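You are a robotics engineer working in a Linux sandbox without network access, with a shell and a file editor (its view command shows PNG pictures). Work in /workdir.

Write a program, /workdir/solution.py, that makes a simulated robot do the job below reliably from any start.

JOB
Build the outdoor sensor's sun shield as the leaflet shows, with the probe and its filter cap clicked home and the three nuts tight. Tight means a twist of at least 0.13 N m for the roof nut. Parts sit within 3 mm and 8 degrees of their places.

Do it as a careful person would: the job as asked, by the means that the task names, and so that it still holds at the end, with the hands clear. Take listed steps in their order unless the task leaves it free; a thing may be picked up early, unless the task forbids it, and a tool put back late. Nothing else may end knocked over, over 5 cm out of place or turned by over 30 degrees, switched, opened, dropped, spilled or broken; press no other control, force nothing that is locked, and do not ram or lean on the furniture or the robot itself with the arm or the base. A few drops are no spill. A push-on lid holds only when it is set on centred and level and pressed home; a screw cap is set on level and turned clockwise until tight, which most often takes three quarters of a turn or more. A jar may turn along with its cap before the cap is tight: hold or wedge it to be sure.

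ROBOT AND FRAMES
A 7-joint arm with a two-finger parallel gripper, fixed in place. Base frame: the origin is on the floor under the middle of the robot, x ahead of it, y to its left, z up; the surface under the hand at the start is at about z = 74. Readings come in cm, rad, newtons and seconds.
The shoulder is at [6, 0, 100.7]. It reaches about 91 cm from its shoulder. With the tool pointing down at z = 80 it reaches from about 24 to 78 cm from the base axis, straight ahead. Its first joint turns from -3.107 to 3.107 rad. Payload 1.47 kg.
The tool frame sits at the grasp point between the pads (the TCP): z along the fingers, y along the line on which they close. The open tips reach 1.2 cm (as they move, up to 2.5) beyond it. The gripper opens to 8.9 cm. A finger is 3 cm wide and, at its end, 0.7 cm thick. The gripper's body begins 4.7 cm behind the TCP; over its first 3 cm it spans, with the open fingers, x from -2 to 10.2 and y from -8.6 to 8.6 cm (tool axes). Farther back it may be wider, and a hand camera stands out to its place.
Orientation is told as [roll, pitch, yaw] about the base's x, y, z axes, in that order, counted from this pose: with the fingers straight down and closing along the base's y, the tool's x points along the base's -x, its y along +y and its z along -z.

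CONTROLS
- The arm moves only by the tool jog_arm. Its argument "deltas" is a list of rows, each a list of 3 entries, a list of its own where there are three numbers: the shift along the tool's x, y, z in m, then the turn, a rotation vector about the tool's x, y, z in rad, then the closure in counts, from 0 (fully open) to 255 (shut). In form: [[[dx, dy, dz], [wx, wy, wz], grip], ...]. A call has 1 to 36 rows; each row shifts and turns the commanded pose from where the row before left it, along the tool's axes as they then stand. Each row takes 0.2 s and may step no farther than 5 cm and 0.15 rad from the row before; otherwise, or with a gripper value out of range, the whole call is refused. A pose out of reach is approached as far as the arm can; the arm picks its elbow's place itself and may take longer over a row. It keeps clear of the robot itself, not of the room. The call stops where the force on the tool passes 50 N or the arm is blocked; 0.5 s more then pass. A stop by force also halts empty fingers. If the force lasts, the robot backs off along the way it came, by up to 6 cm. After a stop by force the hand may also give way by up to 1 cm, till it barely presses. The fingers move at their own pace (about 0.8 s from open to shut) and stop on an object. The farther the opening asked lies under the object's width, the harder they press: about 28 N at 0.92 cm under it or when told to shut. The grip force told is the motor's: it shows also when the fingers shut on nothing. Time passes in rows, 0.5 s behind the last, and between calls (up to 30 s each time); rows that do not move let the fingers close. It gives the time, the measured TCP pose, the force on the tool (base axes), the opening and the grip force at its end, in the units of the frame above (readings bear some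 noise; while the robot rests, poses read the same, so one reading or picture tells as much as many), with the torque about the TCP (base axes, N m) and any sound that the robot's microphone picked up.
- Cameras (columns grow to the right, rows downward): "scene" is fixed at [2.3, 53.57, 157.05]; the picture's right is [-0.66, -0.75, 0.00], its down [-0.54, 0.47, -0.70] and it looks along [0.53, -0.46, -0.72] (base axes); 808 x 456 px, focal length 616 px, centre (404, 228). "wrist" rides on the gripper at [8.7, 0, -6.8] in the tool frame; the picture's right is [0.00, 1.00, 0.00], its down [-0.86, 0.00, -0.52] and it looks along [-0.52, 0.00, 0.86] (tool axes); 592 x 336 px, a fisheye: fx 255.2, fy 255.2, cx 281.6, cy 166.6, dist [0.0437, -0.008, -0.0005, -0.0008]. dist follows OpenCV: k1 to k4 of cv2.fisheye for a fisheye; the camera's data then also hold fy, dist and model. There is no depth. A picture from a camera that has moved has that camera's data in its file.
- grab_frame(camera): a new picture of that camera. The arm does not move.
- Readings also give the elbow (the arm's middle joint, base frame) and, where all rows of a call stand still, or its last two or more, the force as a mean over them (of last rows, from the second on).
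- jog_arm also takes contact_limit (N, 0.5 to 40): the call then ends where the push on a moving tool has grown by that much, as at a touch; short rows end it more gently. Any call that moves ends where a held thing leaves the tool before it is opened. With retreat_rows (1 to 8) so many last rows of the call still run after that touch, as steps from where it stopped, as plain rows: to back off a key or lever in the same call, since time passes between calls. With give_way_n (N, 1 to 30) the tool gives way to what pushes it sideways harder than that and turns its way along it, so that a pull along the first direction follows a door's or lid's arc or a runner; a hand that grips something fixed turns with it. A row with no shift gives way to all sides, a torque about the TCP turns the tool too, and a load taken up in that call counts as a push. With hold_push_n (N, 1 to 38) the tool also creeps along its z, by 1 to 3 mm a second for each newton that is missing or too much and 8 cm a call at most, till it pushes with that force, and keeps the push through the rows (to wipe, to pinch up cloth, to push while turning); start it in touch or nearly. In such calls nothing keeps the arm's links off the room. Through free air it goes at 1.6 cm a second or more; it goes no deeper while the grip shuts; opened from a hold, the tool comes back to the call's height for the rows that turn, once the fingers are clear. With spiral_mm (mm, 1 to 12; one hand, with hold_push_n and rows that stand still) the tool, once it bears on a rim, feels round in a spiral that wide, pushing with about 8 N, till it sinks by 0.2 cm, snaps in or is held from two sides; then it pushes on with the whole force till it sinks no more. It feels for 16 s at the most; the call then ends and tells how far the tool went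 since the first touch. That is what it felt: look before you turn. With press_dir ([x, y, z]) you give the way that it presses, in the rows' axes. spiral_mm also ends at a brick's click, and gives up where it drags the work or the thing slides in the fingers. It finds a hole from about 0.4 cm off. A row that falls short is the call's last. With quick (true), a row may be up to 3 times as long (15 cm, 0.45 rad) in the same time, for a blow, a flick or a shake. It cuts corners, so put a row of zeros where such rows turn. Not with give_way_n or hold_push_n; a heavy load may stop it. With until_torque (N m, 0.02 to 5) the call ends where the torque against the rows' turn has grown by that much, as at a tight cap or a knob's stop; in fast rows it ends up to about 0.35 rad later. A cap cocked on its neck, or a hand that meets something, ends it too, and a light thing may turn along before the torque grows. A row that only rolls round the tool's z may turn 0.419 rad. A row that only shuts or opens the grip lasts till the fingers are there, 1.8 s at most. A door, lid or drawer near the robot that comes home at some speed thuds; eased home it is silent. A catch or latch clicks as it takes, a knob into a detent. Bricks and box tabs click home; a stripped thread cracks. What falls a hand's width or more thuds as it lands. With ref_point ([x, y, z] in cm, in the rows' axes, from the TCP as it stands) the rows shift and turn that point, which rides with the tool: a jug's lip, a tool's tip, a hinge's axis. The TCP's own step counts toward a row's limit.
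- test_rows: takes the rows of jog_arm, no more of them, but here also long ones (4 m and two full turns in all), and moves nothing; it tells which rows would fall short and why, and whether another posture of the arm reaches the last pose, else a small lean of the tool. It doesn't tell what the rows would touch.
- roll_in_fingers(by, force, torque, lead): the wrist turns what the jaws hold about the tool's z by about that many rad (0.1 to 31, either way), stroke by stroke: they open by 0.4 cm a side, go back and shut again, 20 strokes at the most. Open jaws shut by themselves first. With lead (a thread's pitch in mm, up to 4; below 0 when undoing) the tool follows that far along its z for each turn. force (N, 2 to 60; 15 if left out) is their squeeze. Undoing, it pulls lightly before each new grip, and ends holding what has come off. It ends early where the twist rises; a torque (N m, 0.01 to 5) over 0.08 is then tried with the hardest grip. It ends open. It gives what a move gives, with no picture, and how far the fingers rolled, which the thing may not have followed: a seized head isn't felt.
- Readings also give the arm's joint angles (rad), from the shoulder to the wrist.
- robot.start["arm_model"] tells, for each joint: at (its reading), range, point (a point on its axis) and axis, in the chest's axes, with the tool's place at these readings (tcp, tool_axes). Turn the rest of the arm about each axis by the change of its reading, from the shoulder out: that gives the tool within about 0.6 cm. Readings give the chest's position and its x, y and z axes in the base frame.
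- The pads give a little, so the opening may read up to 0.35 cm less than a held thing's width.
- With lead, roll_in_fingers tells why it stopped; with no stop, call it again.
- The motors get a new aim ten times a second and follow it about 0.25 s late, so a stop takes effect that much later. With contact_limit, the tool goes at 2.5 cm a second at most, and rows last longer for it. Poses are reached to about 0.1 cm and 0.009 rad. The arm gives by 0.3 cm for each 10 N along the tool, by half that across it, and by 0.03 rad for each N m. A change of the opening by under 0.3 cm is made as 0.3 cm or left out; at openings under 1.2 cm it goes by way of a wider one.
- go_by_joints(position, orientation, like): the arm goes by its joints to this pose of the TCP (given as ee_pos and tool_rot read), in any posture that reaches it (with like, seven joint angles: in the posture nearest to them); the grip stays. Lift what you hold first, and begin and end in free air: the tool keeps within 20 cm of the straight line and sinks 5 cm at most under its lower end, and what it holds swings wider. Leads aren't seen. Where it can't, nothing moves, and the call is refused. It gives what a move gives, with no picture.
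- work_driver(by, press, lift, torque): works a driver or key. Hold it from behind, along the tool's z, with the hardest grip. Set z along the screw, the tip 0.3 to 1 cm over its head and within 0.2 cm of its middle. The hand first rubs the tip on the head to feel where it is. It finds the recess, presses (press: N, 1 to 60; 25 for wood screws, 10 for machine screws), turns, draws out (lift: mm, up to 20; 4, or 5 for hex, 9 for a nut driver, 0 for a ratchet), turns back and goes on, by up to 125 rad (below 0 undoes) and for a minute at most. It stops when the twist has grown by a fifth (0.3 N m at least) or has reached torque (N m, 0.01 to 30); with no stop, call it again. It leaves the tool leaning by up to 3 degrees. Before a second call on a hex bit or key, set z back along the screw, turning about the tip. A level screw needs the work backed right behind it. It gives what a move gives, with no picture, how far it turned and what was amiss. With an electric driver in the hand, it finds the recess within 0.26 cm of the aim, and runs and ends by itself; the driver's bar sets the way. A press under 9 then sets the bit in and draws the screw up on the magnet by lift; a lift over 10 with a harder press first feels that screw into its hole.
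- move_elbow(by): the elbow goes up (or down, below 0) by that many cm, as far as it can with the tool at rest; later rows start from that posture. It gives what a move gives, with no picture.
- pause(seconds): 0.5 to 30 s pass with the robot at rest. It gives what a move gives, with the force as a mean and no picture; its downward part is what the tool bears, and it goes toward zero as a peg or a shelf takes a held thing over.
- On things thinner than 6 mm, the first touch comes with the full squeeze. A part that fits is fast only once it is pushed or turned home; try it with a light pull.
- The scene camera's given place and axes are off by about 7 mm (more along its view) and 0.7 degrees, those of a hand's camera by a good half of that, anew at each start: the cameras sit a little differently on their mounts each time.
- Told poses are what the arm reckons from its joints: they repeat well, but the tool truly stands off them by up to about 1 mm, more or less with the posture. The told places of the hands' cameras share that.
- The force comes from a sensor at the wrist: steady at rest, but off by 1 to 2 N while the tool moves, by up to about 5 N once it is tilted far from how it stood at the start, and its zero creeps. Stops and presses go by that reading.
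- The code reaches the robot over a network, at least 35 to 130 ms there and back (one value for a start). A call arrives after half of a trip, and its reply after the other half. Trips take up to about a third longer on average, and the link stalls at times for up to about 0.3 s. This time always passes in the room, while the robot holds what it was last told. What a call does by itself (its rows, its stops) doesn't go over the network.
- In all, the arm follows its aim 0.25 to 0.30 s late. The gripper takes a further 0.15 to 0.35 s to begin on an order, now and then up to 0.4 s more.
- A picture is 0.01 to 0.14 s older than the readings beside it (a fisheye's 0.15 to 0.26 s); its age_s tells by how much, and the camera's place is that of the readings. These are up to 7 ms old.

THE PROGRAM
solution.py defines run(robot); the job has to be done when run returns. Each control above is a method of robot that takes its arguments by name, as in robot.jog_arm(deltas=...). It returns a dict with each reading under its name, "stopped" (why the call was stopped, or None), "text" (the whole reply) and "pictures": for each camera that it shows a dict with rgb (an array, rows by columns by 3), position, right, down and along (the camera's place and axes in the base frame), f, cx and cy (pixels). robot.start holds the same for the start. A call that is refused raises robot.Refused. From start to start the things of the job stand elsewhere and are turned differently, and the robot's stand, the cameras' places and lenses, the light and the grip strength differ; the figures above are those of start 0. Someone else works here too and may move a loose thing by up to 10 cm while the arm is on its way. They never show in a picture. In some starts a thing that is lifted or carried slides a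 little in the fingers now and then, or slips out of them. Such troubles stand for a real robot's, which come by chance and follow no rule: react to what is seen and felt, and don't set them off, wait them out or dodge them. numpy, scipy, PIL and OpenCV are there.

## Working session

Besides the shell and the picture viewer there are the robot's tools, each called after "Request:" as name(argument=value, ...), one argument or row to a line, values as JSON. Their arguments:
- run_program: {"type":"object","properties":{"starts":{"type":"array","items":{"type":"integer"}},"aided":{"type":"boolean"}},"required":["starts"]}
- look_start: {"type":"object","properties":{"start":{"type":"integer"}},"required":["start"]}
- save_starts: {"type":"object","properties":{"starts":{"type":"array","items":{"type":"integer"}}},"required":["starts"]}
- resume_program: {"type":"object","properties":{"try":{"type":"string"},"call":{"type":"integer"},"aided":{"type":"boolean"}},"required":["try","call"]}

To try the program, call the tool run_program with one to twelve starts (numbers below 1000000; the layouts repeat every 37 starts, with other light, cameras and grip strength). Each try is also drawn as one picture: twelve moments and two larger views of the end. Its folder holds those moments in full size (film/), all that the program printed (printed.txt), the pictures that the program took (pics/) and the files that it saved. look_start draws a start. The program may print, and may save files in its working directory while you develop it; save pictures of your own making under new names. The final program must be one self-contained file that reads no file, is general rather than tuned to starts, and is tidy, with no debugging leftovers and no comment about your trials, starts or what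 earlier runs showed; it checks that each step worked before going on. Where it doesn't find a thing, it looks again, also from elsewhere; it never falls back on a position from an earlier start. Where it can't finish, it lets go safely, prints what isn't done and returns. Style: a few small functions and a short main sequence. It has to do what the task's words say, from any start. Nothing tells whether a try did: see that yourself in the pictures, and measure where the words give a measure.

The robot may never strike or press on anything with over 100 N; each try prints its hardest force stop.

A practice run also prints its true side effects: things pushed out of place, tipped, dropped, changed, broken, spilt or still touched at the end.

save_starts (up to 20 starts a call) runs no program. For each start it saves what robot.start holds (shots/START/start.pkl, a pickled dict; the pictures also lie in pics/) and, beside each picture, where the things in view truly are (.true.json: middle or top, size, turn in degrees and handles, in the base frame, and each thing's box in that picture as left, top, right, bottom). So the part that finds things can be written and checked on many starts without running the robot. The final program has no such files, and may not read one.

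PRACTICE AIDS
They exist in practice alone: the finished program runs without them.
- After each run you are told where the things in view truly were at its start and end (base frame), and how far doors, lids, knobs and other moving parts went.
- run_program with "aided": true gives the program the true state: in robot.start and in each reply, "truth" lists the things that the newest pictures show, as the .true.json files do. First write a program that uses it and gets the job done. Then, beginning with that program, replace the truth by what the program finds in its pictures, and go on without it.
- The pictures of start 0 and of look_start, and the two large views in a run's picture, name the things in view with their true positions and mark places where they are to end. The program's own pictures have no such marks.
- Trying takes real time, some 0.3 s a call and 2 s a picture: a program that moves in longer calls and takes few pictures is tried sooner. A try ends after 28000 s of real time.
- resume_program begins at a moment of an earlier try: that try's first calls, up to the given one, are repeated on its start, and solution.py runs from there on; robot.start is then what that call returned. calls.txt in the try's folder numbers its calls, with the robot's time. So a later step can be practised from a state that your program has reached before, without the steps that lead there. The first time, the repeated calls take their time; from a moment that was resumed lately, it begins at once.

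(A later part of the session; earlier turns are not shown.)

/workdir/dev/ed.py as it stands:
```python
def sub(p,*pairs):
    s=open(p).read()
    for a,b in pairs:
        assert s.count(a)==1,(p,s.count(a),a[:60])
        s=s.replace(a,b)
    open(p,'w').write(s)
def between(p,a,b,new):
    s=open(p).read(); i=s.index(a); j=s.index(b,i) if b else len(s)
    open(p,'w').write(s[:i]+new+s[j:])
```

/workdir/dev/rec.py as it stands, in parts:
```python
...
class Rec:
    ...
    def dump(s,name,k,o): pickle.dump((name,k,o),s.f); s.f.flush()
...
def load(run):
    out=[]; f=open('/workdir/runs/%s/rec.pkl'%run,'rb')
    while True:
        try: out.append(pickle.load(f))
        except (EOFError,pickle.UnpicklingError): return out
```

```bash
cd /workdir; cat dev/main.py dev/rec.py dev/h.py dev/short.sh dev/ed.py; cat solution.py; ls runs dev data old
```

```text
"""development wrapper: records, logs, saves and restores the job's state"""
import sys,os,pickle,traceback,time,glob,json
sys.path.insert(0,'/workdir/dev')
import sol
from sol import *
from rec import Rec
np.set_printoptions(suppress=True,linewidth=200,precision=2)
def run(robot):
    cfg=json.load(open('/workdir/dev/cfg.json')); robot=Rec(robot); first=0; robot.end=time.time()+60*cfg.get('minutes',120)
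    sol.note=lambda *w: robot.log('   >',*[round(float(x),2) if isinstance(x,(float,np.floating)) else x for x in w])
    sol.print=lambda *w: (print(*w),robot.log('   !!',*w))
    t0=time.process_time()
    try:
        if robot.start['time']>1:
            job,first,robot.n,_=pickle.load(open(glob.glob('/workdir/runs/%s/state%02d_*'%tuple(cfg['state']))[0],'rb')); job.arm.robot=robot
            job.arm.__dict__.setdefault('clicks',0); job.__dict__.setdefault('rounds',1); job.bench.__dict__.setdefault('failed',[]); job.arm.read(robot.start)
            for t,st in zip(job.bench.built[1:],leaflet()): t.pose[2,3]=job.foot.pose[2,3]+st[1][2,3]
        else:
            job=Job(robot); job.get_to_know(); robot.log('   > mount',job.arm.mount*[1,1,1,100,100,100],[t.kind for t in job.bench.loose])
        for k,step in list(enumerate(leaflet()))[first:cfg.get('until',99)]:
            job.arm.rise(0); job.arm.robot=None
            pickle.dump((job,k,robot.n,job.arm.reply['ee_pos']),open('state%02d_c%d_t%.1f.pkl'%(k,robot.n-1,job.arm.reply['time']),'wb')); job.arm.robot=robot
            robot.log('== step',k,step[0],'cpu %.0f'%(time.process_time()-t0))
            if k in cfg.get('skip',[]): continue
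            job.build(*step)
            if robot.truth: robot.log('   T',[(t['name'][-6:],t['centre'],t['tilt']) for t in robot.truth if apart(t['centre'],job.foot.middle)<5 and (step[0].split()[-1] in t['name'] or 'foot' in t['name'])][-4:])
        job.withdraw(); print('done',job.arm.reply['time'])
    except Exception:
        tb=traceback.format_exc(); robot.log(tb); print(tb.splitlines()[-1])
"""recording proxy used while developing"""
import pickle,time,traceback,numpy as np
class Rec:
    def __init__(s,r):
        s.r=r; s.start=r.start; s.Refused=r.Refused; s.f=open('rec.pkl','wb'); s.lg=open('log.txt','w'); s.n=0; s.t=0; s.truth=None; s.end=time.time()+1e6; s.dump('start',{},r.start)
    def dump(s,name,k,o): pickle.dump((name,k,o),s.f); s.f.flush()
    def log(s,*a): print(*a,file=s.lg,flush=True)
    def __getattr__(s,name):
        def call(**k):
            s.n+=1
            if time.time()>s.end: raise TimeoutError('wall clock guard')
            try: o=getattr(s.r,name)(**k)
            except s.r.Refused as e:
                s.dump(name,k,str(e)); s.log('#%d'%s.n,name,'REFUSED',str(e)[:200],k); raise
            s.dump(name,k,dict(o)); s.truth=o.get('truth',s.truth)
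            who='<'.join(f.name for f in traceback.extract_stack()[-2:-7:-1] if f.name not in('<genexpr>','slide','rise','swing','look'))
            if name=='grab_frame': s.log('#%d'%s.n,'pic',who); return o
            std={'stopped','text','time','ee_pos','tool_rot','ft_force','moment','width','grip_force','joint angles','elbow',"joints allow a turn about the tool's z of",'chest position','chest axes','truth','pictures','mean force'}
            s.log('#%d'%s.n,name[:3],who,'t%.0f'%o['time'],time.strftime('%H%M%S'),o['ee_pos'],'F',o['ft_force'],'w',o['width'],(o['stopped'] or '')[:70],{k[:14]:str(v)[:90] for k,v in o.items() if k not in std and not k.startswith('stop')} or '')
            return o
        return call
def load(run):
    out=[]; f=open('/workdir/runs/%s/rec.pkl'%run,'rb')
    while True:
        try: out.append(pickle.load(f))
        except (EOFError,pickle.UnpicklingError): return out
import sys,glob,pickle,types,os,time
sys.path[:0]=['/workdir/dev','/workdir']
def build():
    src=''.join(open(f).read() for f in sorted(glob.glob('/workdir/src/[a-z]_*.py'))); t='/workdir/dev/sol%d.tmp'%os.getpid(); open(t,'w').write(src); os.replace(t,'/workdir/dev/sol.py')
build()
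from sol import *
from mont import mont
np.set_printoptions(suppress=True,linewidth=170,precision=3)
def old(f,mount):
    d=pickle.load(open('/workdir/runs/'+f+'.pkl','rb')); T=np.eye(4)
    if 'R' in d: T[:3,:3]=d['R']; T[:3,3]=d['p']
    else: T[:3,:3]=np.column_stack([d['right'],d['down'],d['along']]); T=View(d).told@inv(CAM)
    v=View(d,mount,T,d.get('width',8.89)); v.truth=d.get('truth'); return v
CAM=pose((8.7,0,-6.8)); CAM[:3,:3]=np.array([[0,1,0],[-.8555,0,-.5179],[-.5179,0,.8555]]).T
def draw(v,things,at=None,half=60,scale=4,blockers=(),reach=1.5):
    im=np.uint8(v.rgb[:,:,::-1]); 
    if at is None: o=np.zeros(2,int)
    else:
        o=np.round(v.project(np.array(at,float))).astype(int)-half; im=cv2.copyMakeBorder(im,*[600]*4,0)[o[1]+600:o[1]+600+2*half,o[0]+600:o[0]+600+2*half]
    im=cv2.resize(im,None,fx=scale,fy=scale,interpolation=cv2.INTER_CUBIC)
    for t in things:
        P,uv,n,_=v.outline(t,[*things,*blockers]); e,c=v.find_edges(uv,n,reach)
        for p,ee,cc in zip((uv-o+.5)*scale-.5,e,c):
            cv2.circle(im,(int(round(p[0])),int(round(p[1]))),1 if scale>2 else 0,(0,0,255) if cc<.3 else (0,255,0) if abs(ee)<.5 else (0,200,255),-1)
    return im
def show(t): return '%s %s yaw %.1f axis %s'%(t.kind,t.pose[:3,3],bearing(t.pose[:3,0])/DEG,t.axis)
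def dims(V,things,blockers,reach=2):
    """per-circle (radius,height) refinement over several things of one kind"""
    R={}
    for d in things:
      for v in V:
        for j,pc in enumerate(d.pieces):
            P,uv,n,pull=v.outline(d,blockers,[pc]); e,c=v.find_edges(uv,n,reach); L=carry(inv(d.pose),P)-pc.at; r=np.hypot(L[:,0],L[:,1]); out=unit(L*[1,1,0])@d.pose[:3,:3].T
            C=[*zip(pc.radii,pc.heights),(pc.bore,pc.heights[-1]),(pc.bore,pc.heights[0])]
            for k in range(len(P)):
                key=[(rr,hh) for rr,hh in C if abs(r[k]-rr)<1e-3 and abs(L[k,2]-hh)<1e-4] or [(round(r[k],2),-1)]
                R.setdefault((j>0,)+key[0],[]).append((pull[k]@out[k],pull[k]@d.axis,e[k],c[k]))
    for k,x in sorted(R.items()):
        x=np.array(x); w=x[:,3].copy()
        for it in range(6):
            s=np.linalg.solve((x[:,:2].T*w)@x[:,:2]+np.eye(2),(x[:,:2].T*w)@x[:,2]); w=x[:,3]/(1+((x[:,2]-x[:,:2]@s)/.5)**2)
        print('  ',d.kind,np.array(k[1:]),'->',k[1:]+s,'n',len(x),'clear %.2f'%x[:,3].mean(),'mad %.2f'%np.median(np.abs(x[:,2]-x[:,:2]@s)))
from rec import load
def views_of(run,mount=None):
    """wrist views of a recorded run, with .n (call number) and .truth"""
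    R=load(run); mount=np.zeros(6) if mount is None else mount; V=[]; last=None; truth=[]
    for n,(name,k,o) in enumerate(R):
        if isinstance(o,str): continue
        if 'ee_pos' in o: last=o
        for t in o.get('truth',[]):
            if not any(u['name']==t['name'] and norm(np.subtract(u['centre'],t['centre']))<.3 for u in truth): truth.append(t)
        if name in('start','grab_frame') and 'wrist' in o['pictures']:
            T=pose(last['ee_pos'],Rotation.from_euler('xyz',last['tool_rot']).as_rotvec())@hand(np.pi)
            v=View(o['pictures']['wrist'],mount,T,last['width']); v.n=n; V.append(v)
    return V,View(R[0][2]['pictures']['scene']),truth
NAMES={'shield foot':'foot','louvre ring':'ring','shut louvre':'shut louvre','shield roof':'roof','sensor probe':'probe','filter cap':'cap','roof sleeve':'sleeve','roof nut':'nut'}
def versus(things,truth):
    out=[]
    for t in things:
        c=[u for u in truth if NAMES.get(u['name'])==t.kind]
        m=carry(t.pose,(0,0,max(p.heights[-1] for p in t.pieces)/2))
        u=min(c,key=lambda u:norm(m-u['centre'])) if c else None
        if u is None or norm(m-u['centre'])>1.5: out.append('%s?%s'%(t.kind,m.round(1))); continue
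        s='%s%s'%(t.kind[:2],(10*(m-u['centre'])).round().astype(int))
        if t.kind in DISCS: s+='%+.0f'%(wrap(bearing(t.pose[:3,0])-(u['yaw']+90)*DEG,120*DEG)/DEG)
        tilt=np.arccos(np.clip(t.axis[2],-1,1))/DEG
        if tilt>3 or u['tilt']: s+=' T%.0f/%.0f'%(tilt,u['tilt'])
        out.append(s)
    return ' '.join(out)
class Replay:
    """feeds recorded replies back in order"""
    class Refused(Exception): pass
    def __init__(s,run,at=0): s.R=load(run); s.start=s.R[0][2]; s.n=at
    def __getattr__(s,name):
        def call(**k):
            s.n+=1; nm,_,o=s.R[s.n]; assert nm==name,(s.n,nm,name)
            if isinstance(o,str): raise s.Refused(o)
            return o
        return call
def state(run,k):
    return pickle.load(open(glob.glob('/workdir/runs/%s/state%02d_*'%(run,k))[0],'rb'))
def at_call(run,n,mount):
    """the wrist view of call n and the truth that came with it"""
    R=load(run); last=[o for _,_,o in R[:n+1] if not isinstance(o,str) and 'ee_pos' in o][-1]; o=R[n][2]
    T=pose(last['ee_pos'],Rotation.from_euler('xyz',last['tool_rot']).as_rotvec())@hand(np.pi)
    return View(o['pictures']['wrist'],mount,T,last['width']),o.get('truth',[])
def pics(run,what,step=None):
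    """call numbers of the pictures taken by a function, within a step"""
    out=[]; k=-1
    for l in open('/workdir/runs/%s/log.txt'%run):
        if l.startswith('== step'): k=int(l.split()[2])
        w=l.split()
        if len(w)>2 and w[1]=='pic' and w[2].startswith(what) and step in(None,k): out.append(int(w[0][1:]))
    return out
def flat(v,c,a,lu=1.8,lw=1.3):
    """picture laid on the plane through a part's axis, with mm ticks"""
    c=np.array(c,float); s=unit(np.cross(a,v.eye-c)); u=np.arange(-lu,lu,.01); w=np.arange(-lw,lw,.01)
    g=c+u[None,:,None]*a+w[:,None,None]*s
    im=np.uint8(np.clip(cv2.remap(v.rgb,np.float32(v.project(g)),None,cv2.INTER_CUBIC)/255,0,1)**.7*255)[:,:,::-1].copy()
    for k in range(0,len(u),10): cv2.line(im,(k,0),(k,14 if (k-round(lu*100))%50==0 else 6),(0,255,255))
    for k in range(0,len(w),10): cv2.line(im,(0,k),(14 if (k-round(lw*100))%50==0 else 6,k),(0,255,255))
    return im
def sightings(name,runs,far=24):
    out=[]
    for run in runs:
        m=state(run,0)[0].arm.mount; R=load(run); last=None
        for n,(a,b,o) in enumerate(R):
            if isinstance(o,str): continue
            if 'ee_pos' in o: last=o
            if a=='grab_frame' and 'wrist' in o['pictures']:
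                T=pose(last['ee_pos'],Rotation.from_euler('xyz',last['tool_rot']).as_rotvec())@hand(np.pi); v=View(o['pictures']['wrist'],m,T,last['width']); v.n=n; v.run=run
                out+=[(v,t) for t in o.get('truth',[]) if t['name']==name and norm(v.eye-t['centre'])<far]
    return out
#!/bin/bash
# short.sh run from-step [to-step]
sed -n "/== step $2 /,/== step ${3:-99} /p" runs/$1/log.txt | awk '/^#/{n=$1; if($0~/REFUSED/) print n" REFUSED"; else if($0~/heard|stopped/ && $0!~/thread_on/) print substr($0,1,150); else if ($0~/ pic (sight|is_seated)/) printf "%s ",n; next} {print substr($0,1,170)}' | grep -v '> refit\|> grasp' | sed -E 's/ +/ /g; s/\[ /[/g; s/ \]/]/g; s/stopped in row/STOP/; s/: the force on.*//' | awk '/> feel/{gsub(/> feel|False|True/,""); printf "f%s",$0; f=1; next} {if(f)print ""; f=0; print}'
def sub(p,*pairs):
    s=open(p).read()
    for a,b in pairs:
        assert s.count(a)==1,(p,s.count(a),a[:60])
        s=s.replace(a,b)
    open(p,'w').write(s)
def between(p,a,b,new):
    s=open(p).read(); i=s.index(a); j=s.index(b,i) if b else len(s)
    open(p,'w').write(s[:i]+new+s[j:])
import sys; sys.path.insert(0,'/workdir/dev')
from main import run
data:
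017_start0.pkl
017_start1.pkl
017_start15.pkl
017_start16.pkl
017_start17.pkl
017_start18.pkl
017_start27.pkl
017_start29.pkl
017_start33.pkl
017_start7.pkl
017_start8.pkl
017_start9.pkl

dev:
__pycache__
base.py
cfg.json
col.py
crop.py
ed.py
geo1.py
geo2.py
geo3.py
geo4.py
h.py
harvest.py
kin.py
main.py
mont.py
rec.py
short.sh
sol.py
t1.py
t10.py
t11.py
t12.py
t13.py
t14.py
t15.py
t16.py
t17.py
t18.py
t19.py
t2.py
t20.py
t21.py
t22.py
t23.py
t24.py
t25.py
t3.py
t4.py
t5.py
t6.py
t7.py
t8.py
t9.py
t_kin.py
vis.py
zoom.py

old:
sol017.py
src017

runs:
003_start9
004_start0
005_start1
006_start10
007_start10
007_start2
007_start4
008_start10
008_start2
008_start4
009_start10
009_start18
009_start31
010_start13
010_start15
010_start16
010_start17
010_start27
010_start28
010_start29
010_start8
011_start1
011_start15
011_start17
011_start27
011_start3
011_start4
012_start1
012_start17
012_start27
012_start3
013_start1
014_start1
015_start1
016_start1
017_start0
017_start1
017_start15
017_start16
017_start17
017_start18
017_start27
017_start29
017_start33
017_start7
017_start8
017_start9
```

View /workdir/start0/pics/000_scene.png

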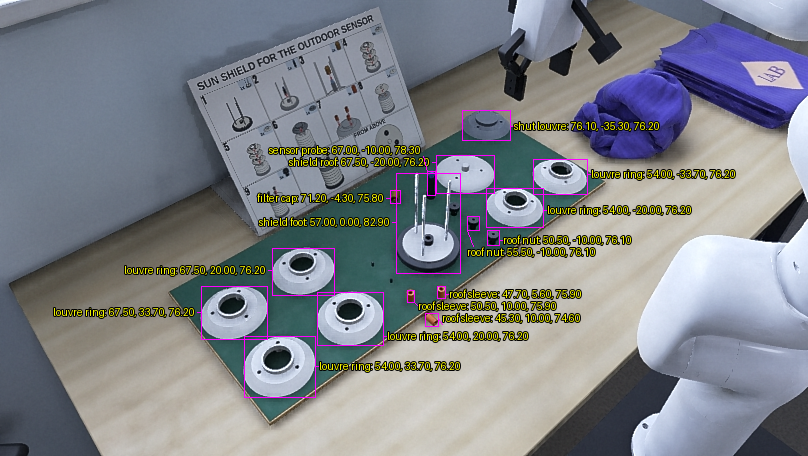

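```bash
cd /workdir; bash dev/short.sh 017_start1 0 14 | cut -c1-260 | head -150
```

```text
== step 0 probe cpu 13
 > held False 0.41 [-0.02 -0.02 -0.] 0.0 0.52 [-0.45 0.03 -0.] 3.55
 > place 2.04 0.05
#40 > held False 0.46 [0.06 0.01 0.] 0.01 0.45 [0.06 0.01 0.12] 0.69
 > foot 0.85 [55.62 -4.02 75.] [0.02 -0.04 -0.16] [-0.03 0.01 -0.]
#43 > held False 0.55 [-0.02 0.01 -0.] 0.02 0.62 [-0.23 0.04 0.05] 1.5
 > foot 0.51 [55.6 -4.06 75.02] [-0.02 -0.04 0.03] [-0.08 0.14 0.28]
f   [-0.03 -0.01 -0.26] [-0.2 -0.1 2.8]
 > pressed 0 [0.22 -0.02 0.21]
 > ledge 0 [-0.02 0. -1.47] 0.0
 > ledge 0 [0.05 -0.1 -1.49] 0.0
#91 > foot 0.76 [55.6 -4.02 74.97] [0. 0.04 -0.05] [0.13 -0.2 -0.43]
 > placed probe 0.22 [0.02 0.02 -0.68]
 !! probe: it is not in its place; looking again
 > held False 0.49 [-0. 0.02 0.] 0.03 0.49 [0.01 0.03 0.] 0.15
 > held False 0.44 [-0.03 0. -0.] 0.04 0.45 [-0.04 0.01 -0.06] 0.42
#147 REFUSED
#149 REFUSED
 > place 1.48 119.84
#152 > held False 0.57 [0.01 0. 0.] 0.04 0.59 [-0.02 0.01 0.14] 0.16
 > foot 0.89 [55.63 -3.99 75.01] [0.03 -0.03 0.03] [-0.05 0.06 -0.]
#155 > held False 0.5 [0.06 0.03 0.] 0.03 0.5 [0.04 0.03 0.05] 0.06
 > foot 0.73 [55.64 -4.02 74.99] [0.02 -0.03 -0.02] [0.23 0.07 0.35]
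f   [0.02 -0.02 -0.36] [-0.8 0.1 2.1]
#167 jog press<click_home t269 231057 [57.02, -6.21, 80.92] F [-2.6, 1.4, 10.9] w 1.41 {'heard': 'snap'}
 > pressed 1 [0.11 -0.02 -0.2]
#173 > foot 0.75 [55.65 -4.02 75.03] [0.01 -0.01 0.05] [-0.06 0.03 -0.16]
 > placed probe 0.66 [0.02 0.04 -0.45]
 T [('d foot', [55.7, -4.1, 82.9], 0), (' probe', [55.8, -4.2, 80.1], 3)]
== step 1 cap cpu 27
 > held False 0.29 [-0.05 0.05 -0.] 0.0 0.3 [0.12 0.02 -0.07] 3.45
 > mouth 0.73 48.67 31.45
 > mouth -0.84 14.94 42.74
 > mouth 0.85 49.97 40.12
 > held False 0.51 [-0.05 0.01 -0.] 0.01 0.42 [-0.08 -0. 0.24] 4.88
 > mouth 0.96 65.17 55.5
#221 REFUSED
 > place 1.59 240.29
#224 > held False 0.57 [-0.02 -0.07 -0.] 0.01 0.62 [0.08 -0.04 -0.41] 0.27
 > mouth 0.96 151.44 114.3
 > foot 0.69 [55.8 -4.12 74.99] [0.15 -0.1 -0.04] [-0.19 -0.14 -4.46]
#227 > held False 0.57 [-0.02 -0.01 -0.] 0.0 0.59 [-0.11 -0.02 -0.08] 3.2
 > mouth 0.96 128.29 106.88
 > foot 0.57 [55.8 -4.05 75.] [-0. 0.07 0.] [0.01 0.06 0.79]
f   [-0.04 -0.03 -0.78] [0. -0.1 0.]
#240 jog press<click_home t377 231913 [57.22, -2.27, 83.34] F [-1.6, 3.7, 25.4] w 1.56 {'heard': 'snap'}
 > pressed 1 [-0.01 0.05 -0.03]
#246 > foot 0.67 [55.88 -4. 74.98] [0.09 0.05 -0.01] [-0.01 0.03 -0.62]
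 > placed cap 0.72 [-0. -0.01 -0.09]
 T [('d foot', [55.8, -4.0, 82.9], 0), ('er cap', [56.0, -4.1, 83.1], 1)]
== step 2 ring cpu 32
 > held False 0.73 [-0.13 -0.07 0.06] 0.15 0.74 [-0.13 -0.07 0.06] 0.15
 > place 0.77 55.67
#265 > held False 0.66 [0.03 0. -0.07] 0.17 0.66 [0.03 0. -0.07] 0.18
 > foot 0.83 [55.82 -3.94 75.02] [-0.06 0.06 0.04] [0.04 -0.03 1.5]
f   [-0.01 -0.04 -0.73] [0. 0.1 0.1]
#275 > foot 0.75 [55.81 -3.9 75.11] [-0.01 0.05 0.09] [0.07 0.13 0.72]
 > placed ring 0.72 [-0.02 -0. -0.05]
 T [('d foot', [55.9, -4.0, 82.9], 0), ('e ring', [55.8, -4.0, 78.0], 0)]
== step 3 ring cpu 34
 > held False 0.72 [-0. -0.04 0.04] 0.02 0.72 [0. -0.04 0.04] 0.01
 > place 0.71 -61.8
#297 > held False 0.67 [-0.03 0.04 -0.03] 0.11 0.67 [-0.03 0.04 -0.03] 0.12
 > foot 0.57 [55.76 -3.85 75.] [-0.04 0.04 -0.12] [-0.08 -0.15 -0.42]
f   [0.03 0.03 -0.64] [-0.2 0.2 0.2]
#307 > foot 0.79 [55.75 -3.91 75.15] [-0.02 -0.06 0.16] [0.13 0.1 0.11]
 > placed ring 0.7 [-0.02 0.04 0.02]
 T [('d foot', [55.9, -4.0, 82.9], 0), ('e ring', [55.8, -4.0, 78.0], 0), ('e ring', [55.8, -3.9, 79.6], 0)]
== step 4 ring cpu 35
 > held False 0.75 [0. 0.06 0.18] 0.53 0.75 [0. 0.06 0.19] 0.33
 > place 0.75 -62.2
#328 > held False 0.64 [-0.05 -0.04 -0.08] 0.11 0.64 [-0.05 -0.04 -0.09] 0.06
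 > foot 0.57 [55.76 -3.95 75.04] [0.02 -0.03 -0.11] [-0.16 -0.12 0.9]
f   [-0.03 0.02 -0.7] [-0.3 0.2 0.2]
#338 > foot 0.76 [55.82 -3.86 75.08] [0.06 0.09 0.04] [0.19 -0. -0.77]
 > placed ring 0.71 [0.06 0.04 0.06]
 T [('d foot', [55.9, -4.0, 82.9], 0), ('e ring', [55.8, -4.0, 78.0], 0), ('e ring', [55.9, -4.0, 81.2], 0), ('e ring', [55.9, -3.9, 79.6], 0)]
== step 5 ring cpu 36
 > held False 0.69 [-0.09 -0.02 0.02] 0.2 0.7 [-0.08 -0.02 0.02] 0.22
 > place 0.74 -62.08
#356 > held False 0.66 [0.06 -0.05 -0.04] 0.11 0.65 [0.06 -0.04 -0.05] 0.22
 > foot 0.6 [55.82 -3.84 75.03] [0. 0.01 -0.05] [-0.17 0.02 1.55]
f   [0.05 -0.07 -0.23] [-0.5 0. 0.7]f   [0.03 -0.06 -0.26] [0.1 0.2 0.7]f   [-0.08 0.01 -0.72] [0.1 0. -0.1]
#380 > foot 0.74 [55.78 -3.85 75.04] [-0.04 -0. 0.01] [0.02 -0.05 -0.94]
 > placed ring 0.71 [-0. 0.02 0.03]
 T [('e ring', [55.8, -4.0, 78.0], 0), ('e ring', [55.9, -4.0, 82.8], 0), ('e ring', [55.9, -4.0, 81.2], 0), ('e ring', [55.8, -3.9, 79.6], 0)]
== step 6 ring cpu 37
 > held False 0.71 [-0.04 0.07 0.01] 0.32 0.71 [-0.04 0.07 0.01] 0.38
 > place 0.75 -61.63
#397 > held False 0.63 [-0.01 -0.02 0.] 0.03 0.63 [-0.01 -0.02 -0.] 0.04
 > foot 0.61 [55.81 -3.87 74.98] [0.02 -0.03 -0.06] [0. 0.06 0.87]
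f   [-0.02 -0.02 -0.35] [-0.3 0.2 -0.2]f   [0.1 -0.04 -0.17] [-0.4 0.3 0.6]f   [-0.02 0.04 -0.75] [-0.1 -0.1 0.]
#420 > foot 0.77 [55.72 -3.9 75.1] [-0.09 -0.02 0.12] [0.01 0.07 -1.77]
 > placed ring 0.68 [-0.04 0.01 -0.02]
 T [('e ring', [55.9, -4.0, 82.8], 0), ('e ring', [55.9, -4.0, 81.2], 0), ('e ring', [55.8, -3.9, 79.6], 0), ('e ring', [55.8, -4.0, 84.4], 0)]
== step 7 ring cpu 38
 > held False 0.73 [-0. 0.04 0.04] 0.26 0.73 [0. 0.04 0.04] 0.22
 > place 0.79 -57.5
#440 > held False 0.65 [0.03 -0. 0.05] 0.26 0.65 [0.03 -0. 0.05] 0.29
 > foot 0.65 [55.74 -3.89 75.04] [0.02 0.01 -0.06] [-0.05 -0.12 0.41]
f   [0.03 -0.03 -0.6] [-0.1 0. 0.]
#450 > foot 0.74 [55.78 -3.95 75.03] [0.04 -0.06 -0.02] [0.03 0.05 -0.3]
 > placed ring 0.71 [-0.01 0.01 -0.]
 T [('e ring', [55.9, -4.0, 81.2], 0), ('e ring', [55.8, -3.9, 79.6], 0), ('e ring', [55.8, -4.0, 84.4], 0), ('e ring', [55.9, -4.1, 86.0], 0)]
== step 8 shut louvre cpu 39
 > held False 0.61 [-0.02 0.02 -0.13] 0.17 0.61 [-0.02 0.02 -0.14] 0.24
 > place 0.7 -62.31
#469 > held False 0.67 [-0.02 -0.01 0.02] 0.05 0.67 [-0.02 -0.01 0.02] 0.06
 > foot 0.42 [55.79 -3.91 75.] [0.01 0.04 -0.02] [0.02 0. 0.]
f   [0.02 0.02 -0.27] [-0.8 0.6 0.8]f   [0.1 -0. -0.24] [-0.2 0.4 0.6]f   [-0.06 0.05 -0.78] [0. -0.1 0.2]
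#493 > foot 0.68 [55.74 -3.84 75.] [-0.05 0.07 0.] [-0.02 -0.02 0.38]
 > placed shut louvre 0.66 [-0.01 0.01 -0.02]
 T [('e ring', [55.8, -3.9, 79.6], 0), ('e ring', [55.8, -4.0, 84.4], 0), ('e ring', [55.9, -4.1, 86.0], 0), ('louvre', [55.9, -4.0, 87.6], 0)]
== step 9 sleeve cpu 41
 > held False 0.28 [-0.07 0.04 0.01] 0.0 0.25 [0.25 -0. 0.28] 2.18
 > place 1.76 -16.88
#516 > held False 0.45 [-0.08 -0. 0.01] 0.0 0.47 [0.58 0. 0.4] 20.29
 > foot 0.64 [55.74 -3.89 75.03] [0. -0.06 0.02] [-0.04 -0.11 -0.38]
f   [-0.02 0.06 -0.68] [0.1 -0.1 0.1]
#526 > foot 0.6 [55.75 -3.88 75.05] [0.01 0.01 0.03] [0. 0.03 -0.05]
 > placed sleeve 0.73 [0. 0.01 -0.14]
 T [('d foot', [55.9, -4.0, 82.9], 0), ('sleeve', [59.2, -4.2, 88.9], 0)]
== step 10 sleeve cpu 45
 > held False 0.36 [-0.06 0.02 0.01] 0.0 0.51 [0.36 0.01 0.33] 24.02
 > place 1.62 -17.14
#549 > held False 0.54 [-0.08 0. 0.01] 0.0 0.54 [0.09 -0. 0.14] 1.36
 > foot 0.7 [55.71 -3.88 75.07] [-0.04 -0. 0.02] [0. 0.03 0.86]
f   [-0.04 -0.01 -0.26] [-0.5 0.1 0.1]f   [0.03 -0. -0.22] [0. 0.4 0.5]f   [-0.09 -0.02 -0.7] [0.3 0.3 0.]
#573 > foot 0.67 [55.72 -3.89 75.06] [0.02 -0. -0.] [0.02 0.03 -0.5]
 > placed sleeve 0.78 [-0. -0.01 0.09]
 T [('d foot', [55.9, -4.0, 82.9], 0), ('sleeve', [54.3, -1.2, 88.9], 0), ('sleeve', [59.2, -4.2, 88.9], 0)]
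== step 11 sleeve cpu 51
 > held False 0.62 [-0.07 0.01 0.01] 0.0 0.63 [0.08 0. 0.16] 0.64
 > place 1.63 -16.88
#599 > held False 0.52 [-0.11 0.04 0.01] 0.0 0.48 [-0.05 0.02 -0.01] 7.31
 > foot 0.65 [55.73 -3.93 75.06] [0. -0.04 -0.] [-0.01 0. 0.14]
f   [0.02 -0.03 -0.34] [-0.1 0.1 0.1]f   [0.15 -0.1 -0.11] [-0.3 0.3 0.3]f   [-0.11 -0.01 -0.73] [0. 0.1 0.]
#621 > foot 0.59 [55.76 -3.9 75.01] [0.04 0.02 -0.05] [0.03 -0. -0.13]
 > placed sleeve 0.71 [0. -0.04 0.07]
 T [('d foot', [55.9, -4.0, 82.9], 0), ('sleeve', [54.1, -6.8, 88.9], 0), ('sleeve', [54.3, -1.2, 88.9], 0), ('sleeve', [59.2, -4.2, 88.9], 0)]
== step 12 roof cpu 56
 > held False 0.62 [-0.04 -0. -0.03] 0.25 0.62 [-0.04 -0. -0.03] 0.28
 > place 0.74 -61.63
#639 > held False 0.54 [-0. 0.05 0.05] 0.02 0.54 [-0. 0.04 0.05] 0.03
 > foot 0.44 [55.78 -3.85 75.01] [0.02 0.05 -0.01] [-0.05 0.01 -0.]
f   [0.01 -0.01 -0.68] [-0.1 -0.2 -0.3]
#647 > foot 0.63 [55.76 -3.89 75.04] [-0.02 -0.04 0.03] [0.04 -0.01 -0.71]
 > placed roof 0.51 [0. -0. -0.01]
 T [('sleeve', [54.1, -6.8, 88.9], 0), ('sleeve', [54.3, -1.2, 88.9], 0), ('sleeve', [59.2, -4.2, 88.9], 0), ('d roof', [55.8, -4.1, 90.2], 0)]
== step 13 nut cpu 57
```

```bash
cd /workdir; sed -n '/== step 13 /,$p' runs/017_start1/log.txt | grep -v ' pic \|> refit' | cut -c1-330 | sed -n '14,60p'; grep -H 'left the tool\|slipped' runs/01[0-7]*/log.txt | cut -c1-170
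```

```text
#662 jog creep<pick<build t970 000506 [54.14, -14.39, 79.41] F [0.0, -0.5, -0.4] w 3.56  
#663 jog creep<pick<build t971 000511 [54.15, -14.38, 79.11] F [0.0, -0.5, -0.5] w 3.56  
#664 jog creep<pick<build t972 000514 [54.13, -14.38, 78.91] F [-0.1, -0.3, -0.6] w 3.56  
#665 jog grip<pick t973 000521 [54.1, -14.43, 78.91] F [-0.1, -0.5, -0.5] w 2.0  
#666 jog pick<build t974 000530 [54.06, -14.41, 80.43] F [-0.2, -0.5, -0.9] w 2.0  
#667 jog pick<build t976 000536 [54.02, -14.45, 82.91] F [0.1, -0.5, -0.8] w 2.0  
   > held False 0.45 [-0.11 -0.06  0.01] 0.01 0.43 [ 0.03 -0.04  0.07] 1.16
#669 jog travel<approach t978 000551 [54.04, -14.42, 92.87] F [-0.2, -0.3, -0.8] w 2.0  
#670 go_ travel<approach<fit_part<build t980 000603 [59.6, -4.01, 105.93] F [0.1, -0.1, -0.7] w 2.0  
#671 jog travel<approach<fit_part t985 000628 [59.6, -4.03, 95.87] F [0.3, -0.1, -0.4] w 2.0  
   > place 0.66 -2.56
   > held False 0.65 [-0.08  0.1   0.01] 0.01 0.61 [0.13 0.09 0.11] 1.53
   > foot 0.56 [55.75 -3.97 75.01] [-0.01 -0.08 -0.03] [-0.01 -0.1   2.04]
#673 jog creep<thread_on<fit_part t986 000637 [59.64, -3.96, 95.56] F [0.0, 0.0, -0.3] w 2.0  
#674 jog creep<thread_on<fit_part t987 000642 [59.63, -4.14, 95.2] F [0.1, 0.0, -0.2] w 2.0  
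#675 jog creep<thread_on<fit_part t988 000649 [59.63, -3.99, 95.06] F [0.4, 0.1, 0.0] w 2.0  
#676 jog creep<thread_on<fit_part t989 000657 [59.71, -4.13, 94.91] F [0.2, -0.1, -0.2] w 2.0  
#677 jog creep<thread_on<fit_part t990 000711 [59.58, -4.0, 95.07] F [0.1, 0.1, -0.4] w 2.0  
#678 jog thread_on<fit_part t991 000752 [59.5, -4.06, 94.55] F [-1.8, -1.3, -0.6] w 2.0 stopped in row 6: the force on the tool changed by as much as was aske 
   > feel False [-0.14 -0.   -0.15] [-1.9 -1.4 -0.2]
#679 jog has_caught<thread_on<fit_part t993 000906 [59.46, -4.25, 94.56] F [-0.2, 2.0, -0.9] w 2.0  
#680 jog has_caught t994 001022 [59.46, -4.26, 94.57] F [0.3, 3.0, -1.4] w 2.0 stopped in row 4: the force on the tool changed by as much as was aske 
#681 jog has_caught t996 001136 [59.46, -4.26, 94.57] F [-0.1, 2.9, -1.3] w 2.0 stopped in row 4: the force on the tool changed by as much as was aske 
#682 jog grip<let_go t997 001204 [59.48, -4.39, 94.55] F [0.1, 0.0, -0.5] w 2.53  
#683 jog tighten<fit_part<build t999 001211 [58.91, -3.96, 94.62] F [0.1, -0.7, -0.3] w 2.53  
#684 rol tighten<fit_part<build<run<<module> t1050 003105 [59.15, -4.11, 94.45] F [0.2, -0.8, 0.0] w 3.12  {'fingers rolled': '13.998', 'strokes': '6'}
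   > roll time: 1050.0
ee_pos: [59.15, -4.11, 94.45]
tool_rot: [0.019, 0.004, 1.188]
ft_force: [0.2, -0.8, 0.0]
mean force: [0.11, -0.75, 0.0]
moment: [0.11, 0.03, -0.02]
width: 3.12
grip_force: 0.0
joint angles: [0.117, 0.248, -0.216, 1.798, 0.061, 1.122, 1.833]
elbow: [18.19, 0.28, 127.79]
chest position: [-0.02, 0.01, 100.71]
chest axes: [[1.0, 0.0, 0.0], [0.0, 1.0, 0.0], [0.0, 0.0, 1.0]]
fingers rolled: 13.998
strokes: 6
#685 rol tighten<fit_part<build<run<<module> t1110 004303 [59.19, -4.06, 94.25] F [0.1, -0.8, 0.0] w 3.12  {'fingers rolled': '13.998', 'strokes': '6'}
   > roll time: 1109.8
ee_pos: [59.19, -4.06, 94.25]
tool_rot: [0.0, -0.019, 2.89]
ft_force: [0.1, -0.8, 0.0]
mean force: [-0.35, -1.07, 0.17]
moment: [0.13, 0.01, -0.02]
runs/017_start9/log.txt:#469 jog put_down<build<run t686 234017 [63.22, 18.29, 79.98] F [-0.1, 0.1, 0.1] w 1.2 stopped in row 4: the held thing left the tool; the command
runs/017_start9/log.txt:#517 go_ travel<put_down<build<run t742 234404 [67.76, -43.74, 83.2] F [0.2, -0.2, 0.5] w 0.0 the held thing left the tool; the commanded pose is 
runs/017_start9/log.txt:   !! shut louvre: it slipped out of the fingers; looking again
```

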